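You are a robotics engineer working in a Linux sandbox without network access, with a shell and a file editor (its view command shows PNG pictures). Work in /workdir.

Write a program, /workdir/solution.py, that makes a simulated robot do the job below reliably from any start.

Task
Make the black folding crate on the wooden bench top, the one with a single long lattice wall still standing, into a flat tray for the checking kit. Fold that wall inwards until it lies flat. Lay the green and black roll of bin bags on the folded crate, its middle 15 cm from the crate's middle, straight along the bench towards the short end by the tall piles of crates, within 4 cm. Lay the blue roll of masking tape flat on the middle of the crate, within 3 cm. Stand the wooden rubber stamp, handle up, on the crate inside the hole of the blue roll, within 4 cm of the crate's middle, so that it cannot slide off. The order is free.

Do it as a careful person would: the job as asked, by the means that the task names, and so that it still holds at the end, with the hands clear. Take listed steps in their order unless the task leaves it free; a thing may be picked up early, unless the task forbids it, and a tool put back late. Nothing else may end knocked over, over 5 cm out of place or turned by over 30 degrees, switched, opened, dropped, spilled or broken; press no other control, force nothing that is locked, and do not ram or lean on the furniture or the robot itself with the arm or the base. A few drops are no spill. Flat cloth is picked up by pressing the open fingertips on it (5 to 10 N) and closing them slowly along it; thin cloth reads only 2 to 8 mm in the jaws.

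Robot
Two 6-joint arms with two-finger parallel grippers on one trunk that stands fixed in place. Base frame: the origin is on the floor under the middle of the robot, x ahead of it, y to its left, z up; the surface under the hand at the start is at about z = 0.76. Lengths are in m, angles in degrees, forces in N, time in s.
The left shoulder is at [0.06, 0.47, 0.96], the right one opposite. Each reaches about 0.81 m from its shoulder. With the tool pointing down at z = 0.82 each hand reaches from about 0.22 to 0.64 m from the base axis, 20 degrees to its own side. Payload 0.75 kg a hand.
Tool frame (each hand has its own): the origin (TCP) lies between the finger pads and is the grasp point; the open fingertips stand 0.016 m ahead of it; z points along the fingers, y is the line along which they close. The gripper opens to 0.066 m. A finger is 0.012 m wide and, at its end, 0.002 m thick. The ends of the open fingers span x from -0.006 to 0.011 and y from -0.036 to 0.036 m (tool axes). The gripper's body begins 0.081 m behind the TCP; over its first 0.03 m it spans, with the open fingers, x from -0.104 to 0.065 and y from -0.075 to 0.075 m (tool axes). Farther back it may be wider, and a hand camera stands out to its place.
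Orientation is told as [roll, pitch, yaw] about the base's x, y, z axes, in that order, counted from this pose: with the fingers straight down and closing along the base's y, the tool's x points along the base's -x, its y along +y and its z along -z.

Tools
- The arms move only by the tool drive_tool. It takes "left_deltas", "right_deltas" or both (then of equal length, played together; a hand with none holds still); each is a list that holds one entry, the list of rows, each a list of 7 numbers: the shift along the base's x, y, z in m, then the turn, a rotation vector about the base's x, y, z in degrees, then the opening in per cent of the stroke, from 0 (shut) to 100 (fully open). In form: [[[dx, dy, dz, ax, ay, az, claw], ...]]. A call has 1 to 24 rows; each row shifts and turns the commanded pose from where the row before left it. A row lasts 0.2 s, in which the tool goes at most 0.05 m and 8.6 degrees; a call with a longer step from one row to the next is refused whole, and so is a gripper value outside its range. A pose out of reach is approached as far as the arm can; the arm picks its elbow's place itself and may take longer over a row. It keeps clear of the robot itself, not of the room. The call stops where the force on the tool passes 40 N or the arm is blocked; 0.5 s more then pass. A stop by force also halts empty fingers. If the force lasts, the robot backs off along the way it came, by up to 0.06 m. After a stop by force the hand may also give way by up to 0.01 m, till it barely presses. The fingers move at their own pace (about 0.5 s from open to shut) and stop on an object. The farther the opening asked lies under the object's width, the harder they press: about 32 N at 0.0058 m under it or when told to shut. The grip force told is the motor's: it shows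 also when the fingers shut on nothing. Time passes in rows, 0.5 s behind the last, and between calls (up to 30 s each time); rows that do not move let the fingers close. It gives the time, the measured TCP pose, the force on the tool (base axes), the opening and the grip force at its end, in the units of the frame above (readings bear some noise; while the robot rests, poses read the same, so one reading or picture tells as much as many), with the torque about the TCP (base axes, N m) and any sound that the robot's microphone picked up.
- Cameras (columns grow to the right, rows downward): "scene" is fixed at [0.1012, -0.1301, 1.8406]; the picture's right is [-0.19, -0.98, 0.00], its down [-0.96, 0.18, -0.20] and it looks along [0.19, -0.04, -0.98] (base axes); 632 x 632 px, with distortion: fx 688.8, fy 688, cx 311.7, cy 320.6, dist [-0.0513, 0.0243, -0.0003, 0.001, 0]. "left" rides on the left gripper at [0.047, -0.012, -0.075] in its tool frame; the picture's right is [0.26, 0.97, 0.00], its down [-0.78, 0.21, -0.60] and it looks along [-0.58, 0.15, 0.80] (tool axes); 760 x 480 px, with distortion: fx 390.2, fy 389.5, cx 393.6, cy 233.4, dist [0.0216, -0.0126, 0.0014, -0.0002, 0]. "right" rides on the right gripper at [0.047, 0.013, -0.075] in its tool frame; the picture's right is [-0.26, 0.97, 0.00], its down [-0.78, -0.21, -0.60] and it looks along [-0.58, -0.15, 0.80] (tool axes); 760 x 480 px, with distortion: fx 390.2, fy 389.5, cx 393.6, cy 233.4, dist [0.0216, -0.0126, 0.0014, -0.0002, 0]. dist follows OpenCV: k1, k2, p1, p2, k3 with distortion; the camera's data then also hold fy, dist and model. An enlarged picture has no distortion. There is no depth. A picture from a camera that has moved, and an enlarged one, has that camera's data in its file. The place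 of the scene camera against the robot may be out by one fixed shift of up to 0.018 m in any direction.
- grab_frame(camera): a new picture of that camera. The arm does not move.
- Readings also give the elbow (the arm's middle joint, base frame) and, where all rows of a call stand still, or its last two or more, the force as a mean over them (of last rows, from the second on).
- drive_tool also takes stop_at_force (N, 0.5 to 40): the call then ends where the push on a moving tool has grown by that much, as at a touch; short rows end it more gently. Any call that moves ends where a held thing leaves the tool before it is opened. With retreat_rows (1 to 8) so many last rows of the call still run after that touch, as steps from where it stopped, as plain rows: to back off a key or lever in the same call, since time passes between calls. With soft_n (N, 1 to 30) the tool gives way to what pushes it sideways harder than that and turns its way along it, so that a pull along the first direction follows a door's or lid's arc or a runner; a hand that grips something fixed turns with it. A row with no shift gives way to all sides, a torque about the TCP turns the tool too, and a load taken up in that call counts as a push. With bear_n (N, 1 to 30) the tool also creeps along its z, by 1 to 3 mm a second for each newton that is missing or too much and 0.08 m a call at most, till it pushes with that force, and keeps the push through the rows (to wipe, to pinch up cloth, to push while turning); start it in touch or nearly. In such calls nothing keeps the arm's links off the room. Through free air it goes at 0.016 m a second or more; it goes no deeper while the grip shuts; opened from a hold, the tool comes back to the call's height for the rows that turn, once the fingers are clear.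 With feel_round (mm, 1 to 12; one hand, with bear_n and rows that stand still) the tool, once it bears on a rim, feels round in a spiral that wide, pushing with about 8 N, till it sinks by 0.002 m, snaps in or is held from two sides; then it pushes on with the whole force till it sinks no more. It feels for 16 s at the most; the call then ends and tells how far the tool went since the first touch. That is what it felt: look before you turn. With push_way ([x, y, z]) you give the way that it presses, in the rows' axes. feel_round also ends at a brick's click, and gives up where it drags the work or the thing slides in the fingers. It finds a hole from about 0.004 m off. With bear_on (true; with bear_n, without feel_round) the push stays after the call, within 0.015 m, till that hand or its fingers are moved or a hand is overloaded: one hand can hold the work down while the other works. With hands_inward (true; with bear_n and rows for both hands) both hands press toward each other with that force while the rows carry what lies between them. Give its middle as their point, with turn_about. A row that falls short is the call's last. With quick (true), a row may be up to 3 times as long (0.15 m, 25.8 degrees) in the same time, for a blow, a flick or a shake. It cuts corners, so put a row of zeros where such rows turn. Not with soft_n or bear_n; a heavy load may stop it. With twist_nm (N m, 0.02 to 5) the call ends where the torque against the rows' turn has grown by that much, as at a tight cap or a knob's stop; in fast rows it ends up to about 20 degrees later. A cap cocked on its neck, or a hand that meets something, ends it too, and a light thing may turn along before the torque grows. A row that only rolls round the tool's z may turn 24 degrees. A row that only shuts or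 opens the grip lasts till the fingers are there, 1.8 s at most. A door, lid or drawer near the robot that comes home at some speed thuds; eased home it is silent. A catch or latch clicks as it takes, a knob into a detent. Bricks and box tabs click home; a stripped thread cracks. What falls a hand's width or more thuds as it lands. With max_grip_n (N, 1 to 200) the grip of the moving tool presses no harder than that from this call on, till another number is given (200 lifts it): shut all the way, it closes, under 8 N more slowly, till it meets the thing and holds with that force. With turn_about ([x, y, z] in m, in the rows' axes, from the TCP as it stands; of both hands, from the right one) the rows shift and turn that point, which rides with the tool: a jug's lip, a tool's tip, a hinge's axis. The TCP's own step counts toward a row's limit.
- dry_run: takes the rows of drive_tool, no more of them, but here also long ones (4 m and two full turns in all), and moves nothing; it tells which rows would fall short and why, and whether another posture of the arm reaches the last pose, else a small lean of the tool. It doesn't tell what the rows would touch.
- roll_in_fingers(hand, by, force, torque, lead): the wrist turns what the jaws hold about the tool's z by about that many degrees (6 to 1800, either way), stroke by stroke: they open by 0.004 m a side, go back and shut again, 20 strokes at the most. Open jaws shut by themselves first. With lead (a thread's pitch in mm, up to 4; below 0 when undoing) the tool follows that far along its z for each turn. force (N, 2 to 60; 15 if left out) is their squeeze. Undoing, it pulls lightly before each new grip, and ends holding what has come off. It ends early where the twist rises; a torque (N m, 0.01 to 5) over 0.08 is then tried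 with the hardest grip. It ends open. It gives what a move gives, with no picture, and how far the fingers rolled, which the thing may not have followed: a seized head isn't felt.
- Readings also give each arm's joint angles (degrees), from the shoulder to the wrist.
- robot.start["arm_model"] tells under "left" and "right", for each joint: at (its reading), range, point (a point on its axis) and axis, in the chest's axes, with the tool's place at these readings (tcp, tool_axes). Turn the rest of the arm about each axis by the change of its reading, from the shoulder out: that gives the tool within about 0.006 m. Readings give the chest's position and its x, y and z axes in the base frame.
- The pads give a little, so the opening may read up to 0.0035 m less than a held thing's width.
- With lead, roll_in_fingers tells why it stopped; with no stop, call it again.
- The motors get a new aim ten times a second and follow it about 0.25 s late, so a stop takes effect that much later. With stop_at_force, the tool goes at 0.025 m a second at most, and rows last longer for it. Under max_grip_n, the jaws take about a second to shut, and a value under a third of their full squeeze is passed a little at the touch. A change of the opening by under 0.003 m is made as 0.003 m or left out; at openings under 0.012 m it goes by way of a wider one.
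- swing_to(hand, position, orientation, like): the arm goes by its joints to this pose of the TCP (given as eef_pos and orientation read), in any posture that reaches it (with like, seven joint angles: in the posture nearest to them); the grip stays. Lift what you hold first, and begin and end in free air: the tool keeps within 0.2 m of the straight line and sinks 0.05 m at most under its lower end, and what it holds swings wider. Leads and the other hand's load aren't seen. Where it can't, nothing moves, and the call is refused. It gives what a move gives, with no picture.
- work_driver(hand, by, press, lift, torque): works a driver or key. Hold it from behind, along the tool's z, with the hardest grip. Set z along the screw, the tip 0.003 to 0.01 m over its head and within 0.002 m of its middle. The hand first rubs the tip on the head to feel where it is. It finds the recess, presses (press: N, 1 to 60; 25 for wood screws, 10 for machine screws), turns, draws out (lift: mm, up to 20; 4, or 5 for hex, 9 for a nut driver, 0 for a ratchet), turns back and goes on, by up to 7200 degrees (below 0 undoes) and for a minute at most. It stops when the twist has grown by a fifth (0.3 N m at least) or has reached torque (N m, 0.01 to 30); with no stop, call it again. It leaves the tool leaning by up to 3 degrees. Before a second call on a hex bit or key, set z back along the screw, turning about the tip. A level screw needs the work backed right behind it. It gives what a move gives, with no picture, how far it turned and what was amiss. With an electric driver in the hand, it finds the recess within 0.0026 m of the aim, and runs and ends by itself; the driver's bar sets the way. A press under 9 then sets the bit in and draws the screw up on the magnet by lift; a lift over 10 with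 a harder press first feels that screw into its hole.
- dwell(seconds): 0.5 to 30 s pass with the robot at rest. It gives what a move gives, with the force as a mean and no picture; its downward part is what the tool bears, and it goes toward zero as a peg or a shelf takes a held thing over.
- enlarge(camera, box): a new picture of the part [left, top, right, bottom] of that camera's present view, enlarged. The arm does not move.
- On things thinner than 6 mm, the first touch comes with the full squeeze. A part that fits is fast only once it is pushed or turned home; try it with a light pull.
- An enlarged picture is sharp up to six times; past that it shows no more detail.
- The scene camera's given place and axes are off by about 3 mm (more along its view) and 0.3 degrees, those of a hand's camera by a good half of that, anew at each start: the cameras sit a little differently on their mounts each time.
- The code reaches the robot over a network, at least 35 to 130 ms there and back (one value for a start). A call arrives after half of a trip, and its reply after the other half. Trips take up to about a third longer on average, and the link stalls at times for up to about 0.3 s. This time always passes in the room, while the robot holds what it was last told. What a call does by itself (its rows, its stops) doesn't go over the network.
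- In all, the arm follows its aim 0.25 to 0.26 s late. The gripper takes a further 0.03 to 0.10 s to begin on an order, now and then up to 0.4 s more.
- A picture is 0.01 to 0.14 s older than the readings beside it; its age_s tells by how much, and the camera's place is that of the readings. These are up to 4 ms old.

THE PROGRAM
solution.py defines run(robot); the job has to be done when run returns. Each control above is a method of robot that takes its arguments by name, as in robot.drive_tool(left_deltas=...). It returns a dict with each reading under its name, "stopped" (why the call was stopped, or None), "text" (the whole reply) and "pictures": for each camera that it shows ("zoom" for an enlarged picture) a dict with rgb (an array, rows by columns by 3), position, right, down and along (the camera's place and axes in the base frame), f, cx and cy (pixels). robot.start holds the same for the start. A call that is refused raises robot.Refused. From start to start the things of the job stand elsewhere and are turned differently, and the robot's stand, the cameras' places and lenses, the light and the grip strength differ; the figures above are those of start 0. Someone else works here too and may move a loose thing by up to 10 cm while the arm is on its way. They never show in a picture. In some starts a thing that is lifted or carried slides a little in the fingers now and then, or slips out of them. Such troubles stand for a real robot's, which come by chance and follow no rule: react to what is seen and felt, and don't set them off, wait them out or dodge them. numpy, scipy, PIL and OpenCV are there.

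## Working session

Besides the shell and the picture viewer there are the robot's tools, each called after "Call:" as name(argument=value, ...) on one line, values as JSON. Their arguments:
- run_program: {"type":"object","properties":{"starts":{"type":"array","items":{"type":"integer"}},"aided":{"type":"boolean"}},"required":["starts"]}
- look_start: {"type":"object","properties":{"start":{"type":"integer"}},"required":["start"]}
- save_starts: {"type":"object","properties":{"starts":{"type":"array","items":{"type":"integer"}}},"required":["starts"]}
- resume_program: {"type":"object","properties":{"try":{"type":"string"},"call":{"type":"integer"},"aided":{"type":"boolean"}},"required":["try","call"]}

Start 0 reads:
time_s: 0.0
left_eef_pos: [0.3527, 0.0367, 1.0275]
left_orientation: [0.7, 0.5, -0.1]
left_wrist_force: [-0.2, 0.2, -0.4]
left_ft_torque: [0.06, 0.02, 0.01]
left_gripper_width: 0.066
left_gripper_force: 0.1
left_joint angles: [56.0, 38.7, 0.0, 37.7, 0.1, 104.4, 55.9]
left_elbow: [0.1911, 0.2761, 1.1569]
right_eef_pos: [0.3895, -0.419, 1.114]
right_orientation: [-0.2, 0.6, 0.1]
right_wrist_force: [0.8, -0.7, -0.9]
right_ft_torque: [-0.03, 0.02, -0.03]
right_gripper_width: 0.066
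right_gripper_force: 0.0
right_joint angles: [8.9, -3.8, 0.0, 84.1, -0.1, 100.3, 8.7]
right_elbow: [0.0989, -0.4641, 1.2631]
chest position: [-0.0001, 0.0, 0.9602]
chest axes: [[1.0, 0.0, 0.0], [0.0, 1.0, 0.0], [0.0, 0.0, 1.0]]
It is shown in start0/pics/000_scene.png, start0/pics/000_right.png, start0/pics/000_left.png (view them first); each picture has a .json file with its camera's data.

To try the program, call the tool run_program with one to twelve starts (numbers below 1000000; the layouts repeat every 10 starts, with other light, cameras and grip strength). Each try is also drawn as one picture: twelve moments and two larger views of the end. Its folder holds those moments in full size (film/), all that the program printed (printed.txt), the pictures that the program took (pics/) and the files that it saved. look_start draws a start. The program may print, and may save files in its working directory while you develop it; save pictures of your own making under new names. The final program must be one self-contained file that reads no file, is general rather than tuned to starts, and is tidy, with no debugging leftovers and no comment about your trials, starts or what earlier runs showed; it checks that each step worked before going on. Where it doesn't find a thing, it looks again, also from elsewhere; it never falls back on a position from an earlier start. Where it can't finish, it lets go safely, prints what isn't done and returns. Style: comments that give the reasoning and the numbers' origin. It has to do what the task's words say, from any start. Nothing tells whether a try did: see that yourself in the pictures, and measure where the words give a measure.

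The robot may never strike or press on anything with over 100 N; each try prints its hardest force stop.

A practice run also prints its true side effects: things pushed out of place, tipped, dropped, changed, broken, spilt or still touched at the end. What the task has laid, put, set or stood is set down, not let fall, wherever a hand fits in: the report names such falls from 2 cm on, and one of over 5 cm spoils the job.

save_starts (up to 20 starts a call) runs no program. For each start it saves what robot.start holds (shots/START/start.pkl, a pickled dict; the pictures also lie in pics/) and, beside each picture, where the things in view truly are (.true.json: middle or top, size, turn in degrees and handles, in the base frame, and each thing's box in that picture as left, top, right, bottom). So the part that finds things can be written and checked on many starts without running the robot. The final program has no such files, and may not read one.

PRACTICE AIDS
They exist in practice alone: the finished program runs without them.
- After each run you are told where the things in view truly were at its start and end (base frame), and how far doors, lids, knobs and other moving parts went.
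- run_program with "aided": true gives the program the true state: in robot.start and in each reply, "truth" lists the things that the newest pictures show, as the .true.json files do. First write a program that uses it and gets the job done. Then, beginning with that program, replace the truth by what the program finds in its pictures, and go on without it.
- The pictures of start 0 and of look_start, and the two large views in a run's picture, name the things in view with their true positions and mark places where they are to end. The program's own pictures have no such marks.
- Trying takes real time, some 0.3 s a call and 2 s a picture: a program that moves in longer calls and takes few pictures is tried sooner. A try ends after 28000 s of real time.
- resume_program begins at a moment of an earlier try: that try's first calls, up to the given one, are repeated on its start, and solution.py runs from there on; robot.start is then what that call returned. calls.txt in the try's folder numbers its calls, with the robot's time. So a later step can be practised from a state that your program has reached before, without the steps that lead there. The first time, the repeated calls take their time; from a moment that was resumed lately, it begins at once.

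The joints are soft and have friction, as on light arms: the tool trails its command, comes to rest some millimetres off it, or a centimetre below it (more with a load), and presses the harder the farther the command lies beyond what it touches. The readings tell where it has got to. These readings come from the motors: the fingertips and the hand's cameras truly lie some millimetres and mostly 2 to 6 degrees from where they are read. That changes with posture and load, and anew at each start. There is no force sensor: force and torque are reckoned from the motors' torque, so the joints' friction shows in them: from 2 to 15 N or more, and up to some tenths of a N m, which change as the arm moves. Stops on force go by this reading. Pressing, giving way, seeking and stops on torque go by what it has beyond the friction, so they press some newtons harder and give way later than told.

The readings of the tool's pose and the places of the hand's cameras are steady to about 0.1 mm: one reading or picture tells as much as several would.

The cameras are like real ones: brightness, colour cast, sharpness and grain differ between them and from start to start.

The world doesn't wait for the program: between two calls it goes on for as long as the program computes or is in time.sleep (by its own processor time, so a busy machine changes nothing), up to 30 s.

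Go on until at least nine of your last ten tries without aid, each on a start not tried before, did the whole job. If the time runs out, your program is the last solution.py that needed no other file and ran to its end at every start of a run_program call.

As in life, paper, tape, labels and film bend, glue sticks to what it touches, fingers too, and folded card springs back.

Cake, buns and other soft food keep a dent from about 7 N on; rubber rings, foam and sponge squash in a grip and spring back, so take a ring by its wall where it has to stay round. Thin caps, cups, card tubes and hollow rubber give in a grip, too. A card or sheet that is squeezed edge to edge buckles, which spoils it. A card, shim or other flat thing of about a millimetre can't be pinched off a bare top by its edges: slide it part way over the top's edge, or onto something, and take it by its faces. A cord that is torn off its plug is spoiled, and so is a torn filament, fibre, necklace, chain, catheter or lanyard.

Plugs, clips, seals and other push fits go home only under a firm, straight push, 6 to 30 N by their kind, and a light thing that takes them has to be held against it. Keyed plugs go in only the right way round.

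```bash
cd /workdir; ls -laR . | head -50; cat start0/pics/*.json; nproc; python3 -c "import cv2, scipy, numpy; print(cv2.__version__, scipy.__version__, numpy.__version__)"
```

```text
.:
total 16
drwxr-xr-x  4 agent agent 4096 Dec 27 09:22 .
drwxr-xr-x 22 root  root  4096 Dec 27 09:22 ..
drwxr-xr-x  2 agent agent 4096 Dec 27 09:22 pics
drwxr-xr-x  3 agent agent 4096 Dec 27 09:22 start0

./pics:
total 8
drwxr-xr-x 2 agent agent 4096 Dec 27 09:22 .
drwxr-xr-x 4 agent agent 4096 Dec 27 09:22 ..

./start0:
total 12
drwxr-xr-x 3 agent agent 4096 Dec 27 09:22 .
drwxr-xr-x 4 agent agent 4096 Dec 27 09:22 ..
drwxr-xr-x 2 agent agent 4096 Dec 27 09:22 pics

./start0/pics:
total 1608
drwxr-xr-x 2 agent agent   4096 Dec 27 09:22 .
drwxr-xr-x 3 agent agent   4096 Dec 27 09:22 ..
-rw-r--r-- 1 agent agent    277 Jan  1  1970 000_left.json
-rw-r--r-- 1 agent agent 493873 Jan  1  1970 000_left.png
-rw-r--r-- 1 agent agent    278 Jan  1  1970 000_right.json
-rw-r--r-- 1 agent agent 549152 Jan  1  1970 000_right.png
-rw-r--r-- 1 agent agent    278 Jan  1  1970 000_scene.json
-rw-r--r-- 1 agent agent 574474 Jan  1  1970 000_scene.png
{"position": [0.3059, 0.0238, 1.1031], "right": [-0.2546, 0.9669, 0.0146], "down": [0.7812, 0.1968, 0.5923], "along": [0.5699, 0.1623, -0.8055], "f": 390.2, "cx": 393.6, "cy": 233.4, "fy": 389.5, "dist": [0.0216, -0.0126, 0.0014, -0.0002, 0], "model": "radial", "age_s": 0.093}{"position": [0.3432, -0.4065, 1.1899], "right": [0.2552, 0.9669, -0.0048], "down": [0.7819, -0.2035, 0.5892], "along": [0.5687, -0.1541, -0.808], "f": 390.2, "cx": 393.6, "cy": 233.4, "fy": 389.5, "dist": [0.0216, -0.0126, 0.0014, -0.0002, 0], "model": "radial", "age_s": 0.09}{"position": [0.1012, -0.1301, 1.8406], "right": [-0.1883, -0.9821, 0.0], "down": [-0.9632, 0.1847, -0.1952],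 "along": [0.1917, -0.0368, -0.9808], "f": 688.8, "cx": 311.7, "cy": 320.6, "fy": 688.0, "dist": [-0.0513, 0.0243, -0.0003, 0.001, 0], "model": "radial", "age_s": 0.075}2
4.12.0 1.16.1 2.3.5
```

View /workdir/start0/pics/000_scene.png

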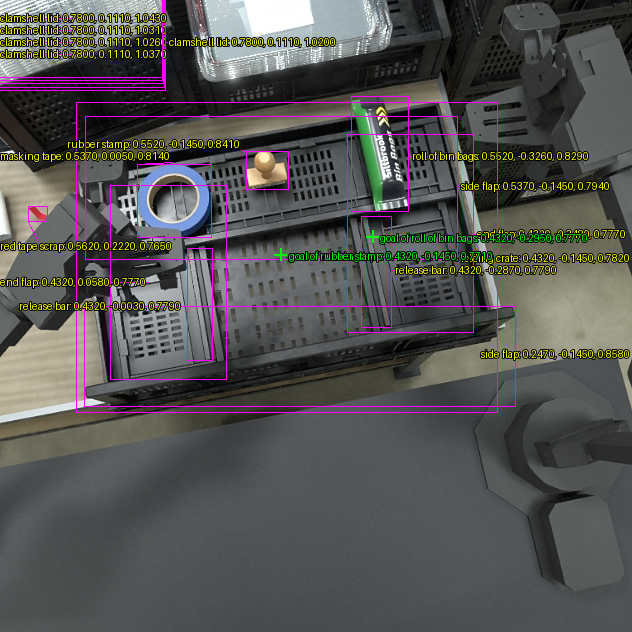

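View /workdir/start0/pics/000_right.png

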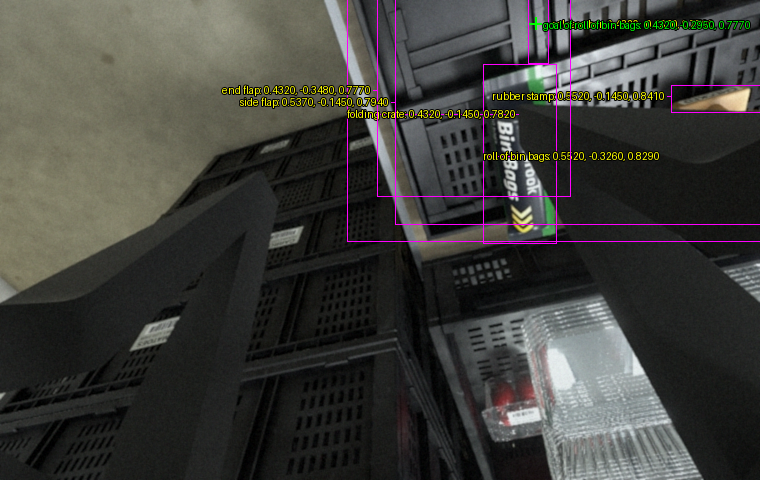

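View /workdir/start0/pics/000_left.png

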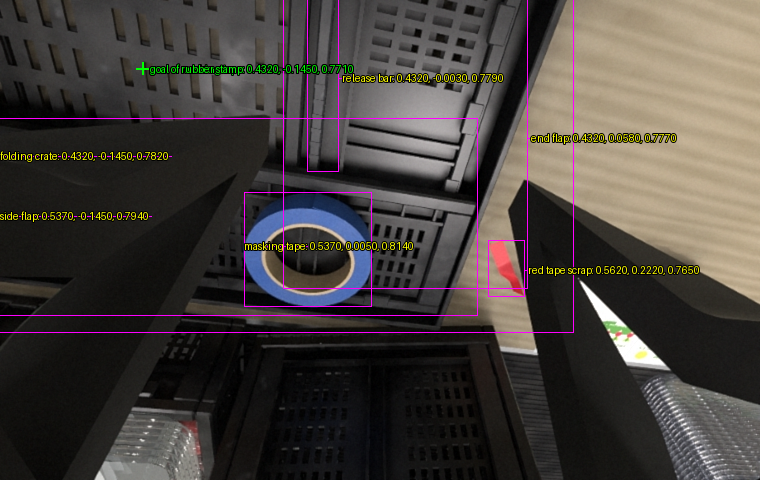

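Call:
save_starts(starts=[0,1,2,3,4,5,6,7,8,9,10,11,12,13,14,15,16,17,18,19])

```text
shots/0: start.pkl, pics/000_scene.true.json, pics/000_right.true.json, pics/000_left.true.json
shots/1: start.pkl, pics/000_scene.true.json, pics/000_right.true.json, pics/000_left.true.json
shots/2: start.pkl, pics/000_scene.true.json, pics/000_right.true.json, pics/000_left.true.json
shots/3: start.pkl, pics/000_scene.true.json, pics/000_right.true.json, pics/000_left.true.json
shots/4: start.pkl, pics/000_scene.true.json, pics/000_right.true.json, pics/000_left.true.json
shots/5: start.pkl, pics/000_scene.true.json, pics/000_right.true.json, pics/000_left.true.json
shots/6: start.pkl, pics/000_scene.true.json, pics/000_right.true.json, pics/000_left.true.json
shots/7: start.pkl, pics/000_scene.true.json, pics/000_right.true.json, pics/000_left.true.json
shots/8: start.pkl, pics/000_scene.true.json, pics/000_right.true.json, pics/000_left.true.json
shots/9: start.pkl, pics/000_scene.true.json, pics/000_right.true.json, pics/000_left.true.json
shots/10: start.pkl, pics/000_scene.true.json, pics/000_right.true.json, pics/000_left.true.json
shots/11: start.pkl, pics/000_scene.true.json, pics/000_right.true.json, pics/000_left.true.json
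shots/12: start.pkl, pics/000_scene.true.json, pics/000_right.true.json, pics/000_left.true.json
shots/13: start.pkl, pics/000_scene.true.json, pics/000_right.true.json, pics/000_left.true.json
shots/14: start.pkl, pics/000_scene.true.json, pics/000_right.true.json, pics/000_left.true.json
shots/15: start.pkl, pics/000_scene.true.json, pics/000_right.true.json, pics/000_left.true.json
shots/16: start.pkl, pics/000_scene.true.json, pics/000_right.true.json, pics/000_left.true.json
shots/17: start.pkl, pics/000_scene.true.json, pics/000_right.true.json, pics/000_left.true.json
shots/18: start.pkl, pics/000_scene.true.json, pics/000_right.true.json, pics/000_left.true.json
shots/19: start.pkl, pics/000_scene.true.json, pics/000_right.true.json, pics/000_left.true.json
```

```bash
cd /workdir; ls shots/0 shots/0/pics; cat shots/0/pics/000_scene.true.json; python3 -c "
import pickle
d=pickle.load(open('shots/0/start.pkl','rb'))
for k,v in d.items():
    if k=='pictures':
        for c,p in v.items(): print(c,{a:(b if a!='rgb' else b.shape) for a,b in p.items()})
    else: print(k,':',v)
"
```

```text
shots/0:
pics
start.pkl

shots/0/pics:
000_left.json
000_left.png
000_left.true.json
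000_right.json
000_right.png
000_right.true.json
000_scene.json
000_scene.png
000_scene.true.json
{"time_s": 0.0, "things": [{"name": "side flap", "centre": [0.247, -0.145, 0.858], "handles": [[0.247, -0.145, 0.923]], "moves": "turns", "axis": [0.0, -1.0, 0.0], "pivot": [0.255, -0.145, 0.786], "now": 90.0, "shut_open": [0.0, 90.0], "box": [84, 306, 515, 406]}, {"name": "roll of bin bags", "centre": [0.552, -0.326, 0.829], "size": [0.19, 0.05, 0.053], "yaw": 0.0, "tilt": 2, "foot_top_z": [0.801, 0.856], "box": [351, 96, 408, 211]}, {"name": "folding crate", "centre": [0.432, -0.145, 0.782], "size": [0.6, 0.4, 0.044], "yaw": -90.0, "tilt": 0, "foot_top_z": [0.76, 0.804], "box": [76, 102, 497, 412]}, {"name": "masking tape", "centre": [0.537, 0.005, 0.814], "size": [0.112, 0.112, 0.025], "yaw": -90.0, "tilt": 0, "foot_top_z": [0.802, 0.827], "box": [137, 164, 211, 237]}, {"name": "rubber stamp", "centre": [0.552, -0.145, 0.841], "size": [0.062, 0.032, 0.078], "yaw": -90.0, "tilt": 0, "foot_top_z": [0.802, 0.88], "box": [246, 151, 288, 189]}, {"name": "end flap", "centre": [0.432, 0.058, 0.777], "handles": [[0.432, -0.022, 0.777]], "moves": "turns", "axis": [-1.0, 0.0, 0.0], "pivot": [0.432, 0.132, 0.769], "now": -0.0, "shut_open": [0.0, 90.0], "box": [110, 185, 226, 379]}, {"name": "release bar", "centre": [0.432, -0.003, 0.779], "handles": [[0.432, -0.003, 0.781]], "moves": "slides", "axis": [0.0, -1.0, 0.0], "now": -0.0, "shut_open": [0.0, 0.007], "box": [187, 248, 212, 360]}, {"name": "end flap", "centre": [0.432, -0.348, 0.777], "handles": [[0.432, -0.268, 0.777]], "moves": "turns", "axis": [1.0, 0.0, 0.0], "pivot": [0.432, -0.422, 0.769], "now": -0.0, "shut_open": [0.0, 90.0], "box": [347, 134, 473, 332]}, {"name": "side flap", "centre": [0.537, -0.145, 0.794], "handles":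 [[0.472, -0.145, 0.794]], "moves": "turns", "axis": [0.0, 1.0, 0.0], "pivot": [0.609, -0.145, 0.786], "now": -0.0, "shut_open": [0.0, 90.0], "box": [85, 116, 457, 259]}, {"name": "release bar", "centre": [0.432, -0.287, 0.779], "handles": [[0.432, -0.287, 0.781]], "moves": "slides", "axis": [0.0, 1.0, 0.0], "now": -0.0, "shut_open": [0.0, 0.007], "box": [361, 216, 391, 327]}, {"name": "red tape scrap", "centre": [0.562, 0.222, 0.765], "corners": [[0.596, 0.243, 0.761], [0.589, 0.25, 0.774], [0.526, 0.204, 0.76], [0.535, 0.191, 0.76]], "top_z": 0.774, "own_corners": [[0.589, 0.25, 0.774], [0.526, 0.204, 0.76], [0.535, 0.191, 0.76], [0.596, 0.243, 0.761]], "lies_open": 0.97, "box": [28, 206, 47, 221]}, {"name": "clamshell lid", "centre": [0.78, 0.111, 1.026], "handles": [[0.69, 0.092, 1.011]], "moves": "turns", "axis": [-0.2, 0.98, 0.0], "pivot": [0.878, 0.131, 1.011], "now": 180.0, "shut_open": [0.0, 180.0], "box": [-12, -4, 164, 87]}, {"name": "clamshell lid", "centre": [0.78, 0.111, 1.031], "handles": [[0.69, 0.092, 1.017]], "moves": "turns", "axis": [-0.2, 0.98, 0.0], "pivot": [0.878, 0.131, 1.017], "now": 180.0, "shut_open": [0.0, 180.0], "box": [-12, -4, 163, 83]}, {"name": "clamshell lid", "centre": [0.78, 0.111, 1.02], "handles": [[0.69, 0.092, 1.005]], "moves": "turns", "axis": [-0.2, 0.98, 0.0], "pivot": [0.878, 0.131, 1.005], "now": 180.0, "shut_open": [0.0, 180.0], "box": [-12, -4, 165, 90]}, {"name": "clamshell lid", "centre": [0.78, 0.111, 1.037], "handles": [[0.69, 0.092, 1.023]], "moves": "turns", "axis": [-0.2, 0.98, 0.0], "pivot": [0.878, 0.131, 1.022], "now": 180.0, "shut_open": [0.0, 180.0], "box": [-12, -4, 162, 80]}, {"name": "clamshell lid", "centre": [0.78, 0.111, 1.043], "handles": [[0.69, 0.092, 1.029]], "moves": "turns", "axis": [-0.2, 0.98, 0.0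], "pivot": [0.878, 0.131, 1.028], "now": 180.0, "shut_open": [0.0, 180.0], "box": [-12, -4, 162, 77]}]}stopped : None
text : time_s: 0.0
left_eef_pos: [0.3527, 0.0367, 1.0275]
left_orientation: [0.7, 0.5, -0.1]
left_wrist_force: [-0.2, 0.2, -0.4]
left_ft_torque: [0.06, 0.02, 0.01]
left_gripper_width: 0.066
left_gripper_force: 0.1
left_joint angles: [56.0, 38.7, 0.0, 37.7, 0.1, 104.4, 55.9]
left_elbow: [0.1911, 0.2761, 1.1569]
right_eef_pos: [0.3895, -0.419, 1.114]
right_orientation: [-0.2, 0.6, 0.1]
right_wrist_force: [0.8, -0.7, -0.9]
right_ft_torque: [-0.03, 0.02, -0.03]
right_gripper_width: 0.066
right_gripper_force: 0.0
right_joint angles: [8.9, -3.8, 0.0, 84.1, -0.1, 100.3, 8.7]
right_elbow: [0.0989, -0.4641, 1.2631]
chest position: [-0.0001, 0.0, 0.9602]
chest axes: [[1.0, 0.0, 0.0], [0.0, 1.0, 0.0], [0.0, 0.0, 1.0]]
time_s : 0.0
left_eef_pos : [0.3527, 0.0367, 1.0275]
left_orientation : [0.7, 0.5, -0.1]
left_wrist_force : [-0.2, 0.2, -0.4]
left_ft_torque : [0.06, 0.02, 0.01]
left_gripper_width : 0.066
left_gripper_force : 0.1
left_joint angles : [56.0, 38.7, 0.0, 37.7, 0.1, 104.4, 55.9]
left_elbow : [0.1911, 0.2761, 1.1569]
right_eef_pos : [0.3895, -0.419, 1.114]
right_orientation : [-0.2, 0.6, 0.1]
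right_wrist_force : [0.8, -0.7, -0.9]
right_ft_torque : [-0.03, 0.02, -0.03]
right_gripper_width : 0.066
right_gripper_force : 0.0
right_joint angles : [8.9, -3.8, 0.0, 84.1, -0.1, 100.3, 8.7]
right_elbow : [0.0989, -0.4641, 1.2631]
chest position : [-0.0001, 0.0, 0.9602]
chest axes : [[1.0, 0.0, 0.0], [0.0, 1.0, 0.0], [0.0, 0.0, 1.0]]
scene {'position': array([ 0.1012, -0.1301,  1.8406]), 'right': array([-0.1883, -0.9821,  0.    ]), 'down': array([-0.9632,  0.1847, -0.1952]), 'along': array([ 0.1917, -0.0368, -0.9808]), 'f': 688.8, 'cx': 311.7, 'cy': 320.6, 'fy': 688.0, 'dist': array([-0.0513,  0.0243, -0.0003,  0.001 ,  0.    ]), 'model': 'radial', 'age_s': 0.075, 'rgb': (632, 632, 3)}
right {'position': array([ 0.3432, -0.4065,  1.1899]), 'right': array([ 0.2552,  0.9669, -0.0048]), 'down': array([ 0.7819, -0.2035,  0.5892]), 'along': array([ 0.5687, -0.1541, -0.808 ]), 'f': 390.2, 'cx': 393.6, 'cy': 233.4, 'fy': 389.5, 'dist': array([ 0.0216, -0.0126,  0.0014, -0.0002,  0.    ]), 'model': 'radial', 'age_s': 0.09, 'rgb': (480, 760, 3)}
left {'position': array([0.3059, 0.0238, 1.1031]), 'right': array([-0.2546,  0.9669,  0.0146]), 'down': array([0.7812, 0.1968, 0.5923]), 'along': array([ 0.5699,  0.1623, -0.8055]), 'f': 390.2, 'cx': 393.6, 'cy': 233.4, 'fy': 389.5, 'dist': array([ 0.0216, -0.0126,  0.0014, -0.0002,  0.    ]), 'model': 'radial', 'age_s': 0.093, 'rgb': (480, 760, 3)}
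arm_model : {'left': {'at': [55.95, 38.72, 0.0, 37.74, 0.06, 104.39, 55.86], 'range': [[-175.0, 175.0], [-104.0, 70.0], [0.0, 0.0], [2.0, 178.0], [-175.0, 175.0], [-105.0, 126.0], [-175.0, 175.0]], 'point': [[0.06, 0.47, -0.048], [0.06, 0.47, 0.0], [0.06, 0.47, 0.0], [0.1911, 0.276, 0.1968], [0.2999, 0.1149, 0.2437], [0.3543, 0.0344, 0.2671], [0.3534, 0.0356, 0.1624]], 'axis': [[0.0, 0.0, -1.0], [0.8286, 0.5599, 0.0], [0.0, 0.0, 0.0], [0.8286, 0.5599, 0.0], [-0.5443, 0.8055, -0.2342], [0.8287, 0.5596, -0.001], [0.0092, -0.0117, 0.9999]], 'slides': [False, False, False, False, False, False, False], 'tcp': [0.3526, 0.0367, 0.0674], 'tool_axes': [[-1.0, 0.0011, 0.0084], [0.0012, 0.9999, 0.0117], [-0.0084, 0.0117, -0.9999]]}, 'right': {'at': [8.86, -3.77, 0.0, 84.06, -0.09, 100.33, 8.73], 'range': [[-175.0, 175.0], [-104.0, 70.0], [0.0, 0.0], [2.0, 178.0], [-175.0, 175.0], [-105.0, 126.0], [-175.0, 175.0]], 'point': [[0.06, -0.47, -0.0481], [0.06, -0.47, 0.0], [0.06, -0.47, 0.0], [0.0992, -0.4639, 0.3033], [0.294, -0.4335, 0.337], [0.3914, -0.4184, 0.3538], [0.3903, -0.4187, 0.2491]], 'axis': [[0.0, 0.0, 1.0], [-0.154, 0.9881, 0.0], [0.0, 0.0, 0.0], [-0.154, 0.9881, 0.0], [0.9739, 0.1518, 0.1686], [-0.1537, 0.9881, -0.0016], [-0.0105, -0.0032, -0.9999]], 'slides': [False, False, False, False, False, False, False], 'tcp': [0.3894, -0.419, 0.1541], 'tool_axes': [[-1.0, -0.0012, 0.0098], [-0.0012, 1.0, -0.0032], [-0.0097, -0.0032, -0.9999]]}}
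```

```bash
cd /workdir; python3 -c "
from PIL import Image
for k in range(2):
    W=Image.new('RGB',(632*3,632*2))
    for i in range(6):
        s=k*6+i
        W.paste(Image.open(f'shots/{s}/pics/000_scene.png'),((i%3)*632,(i//3)*632))
    W.save(f'pics/m{k}.png')
"
```

```text
(no output)
```

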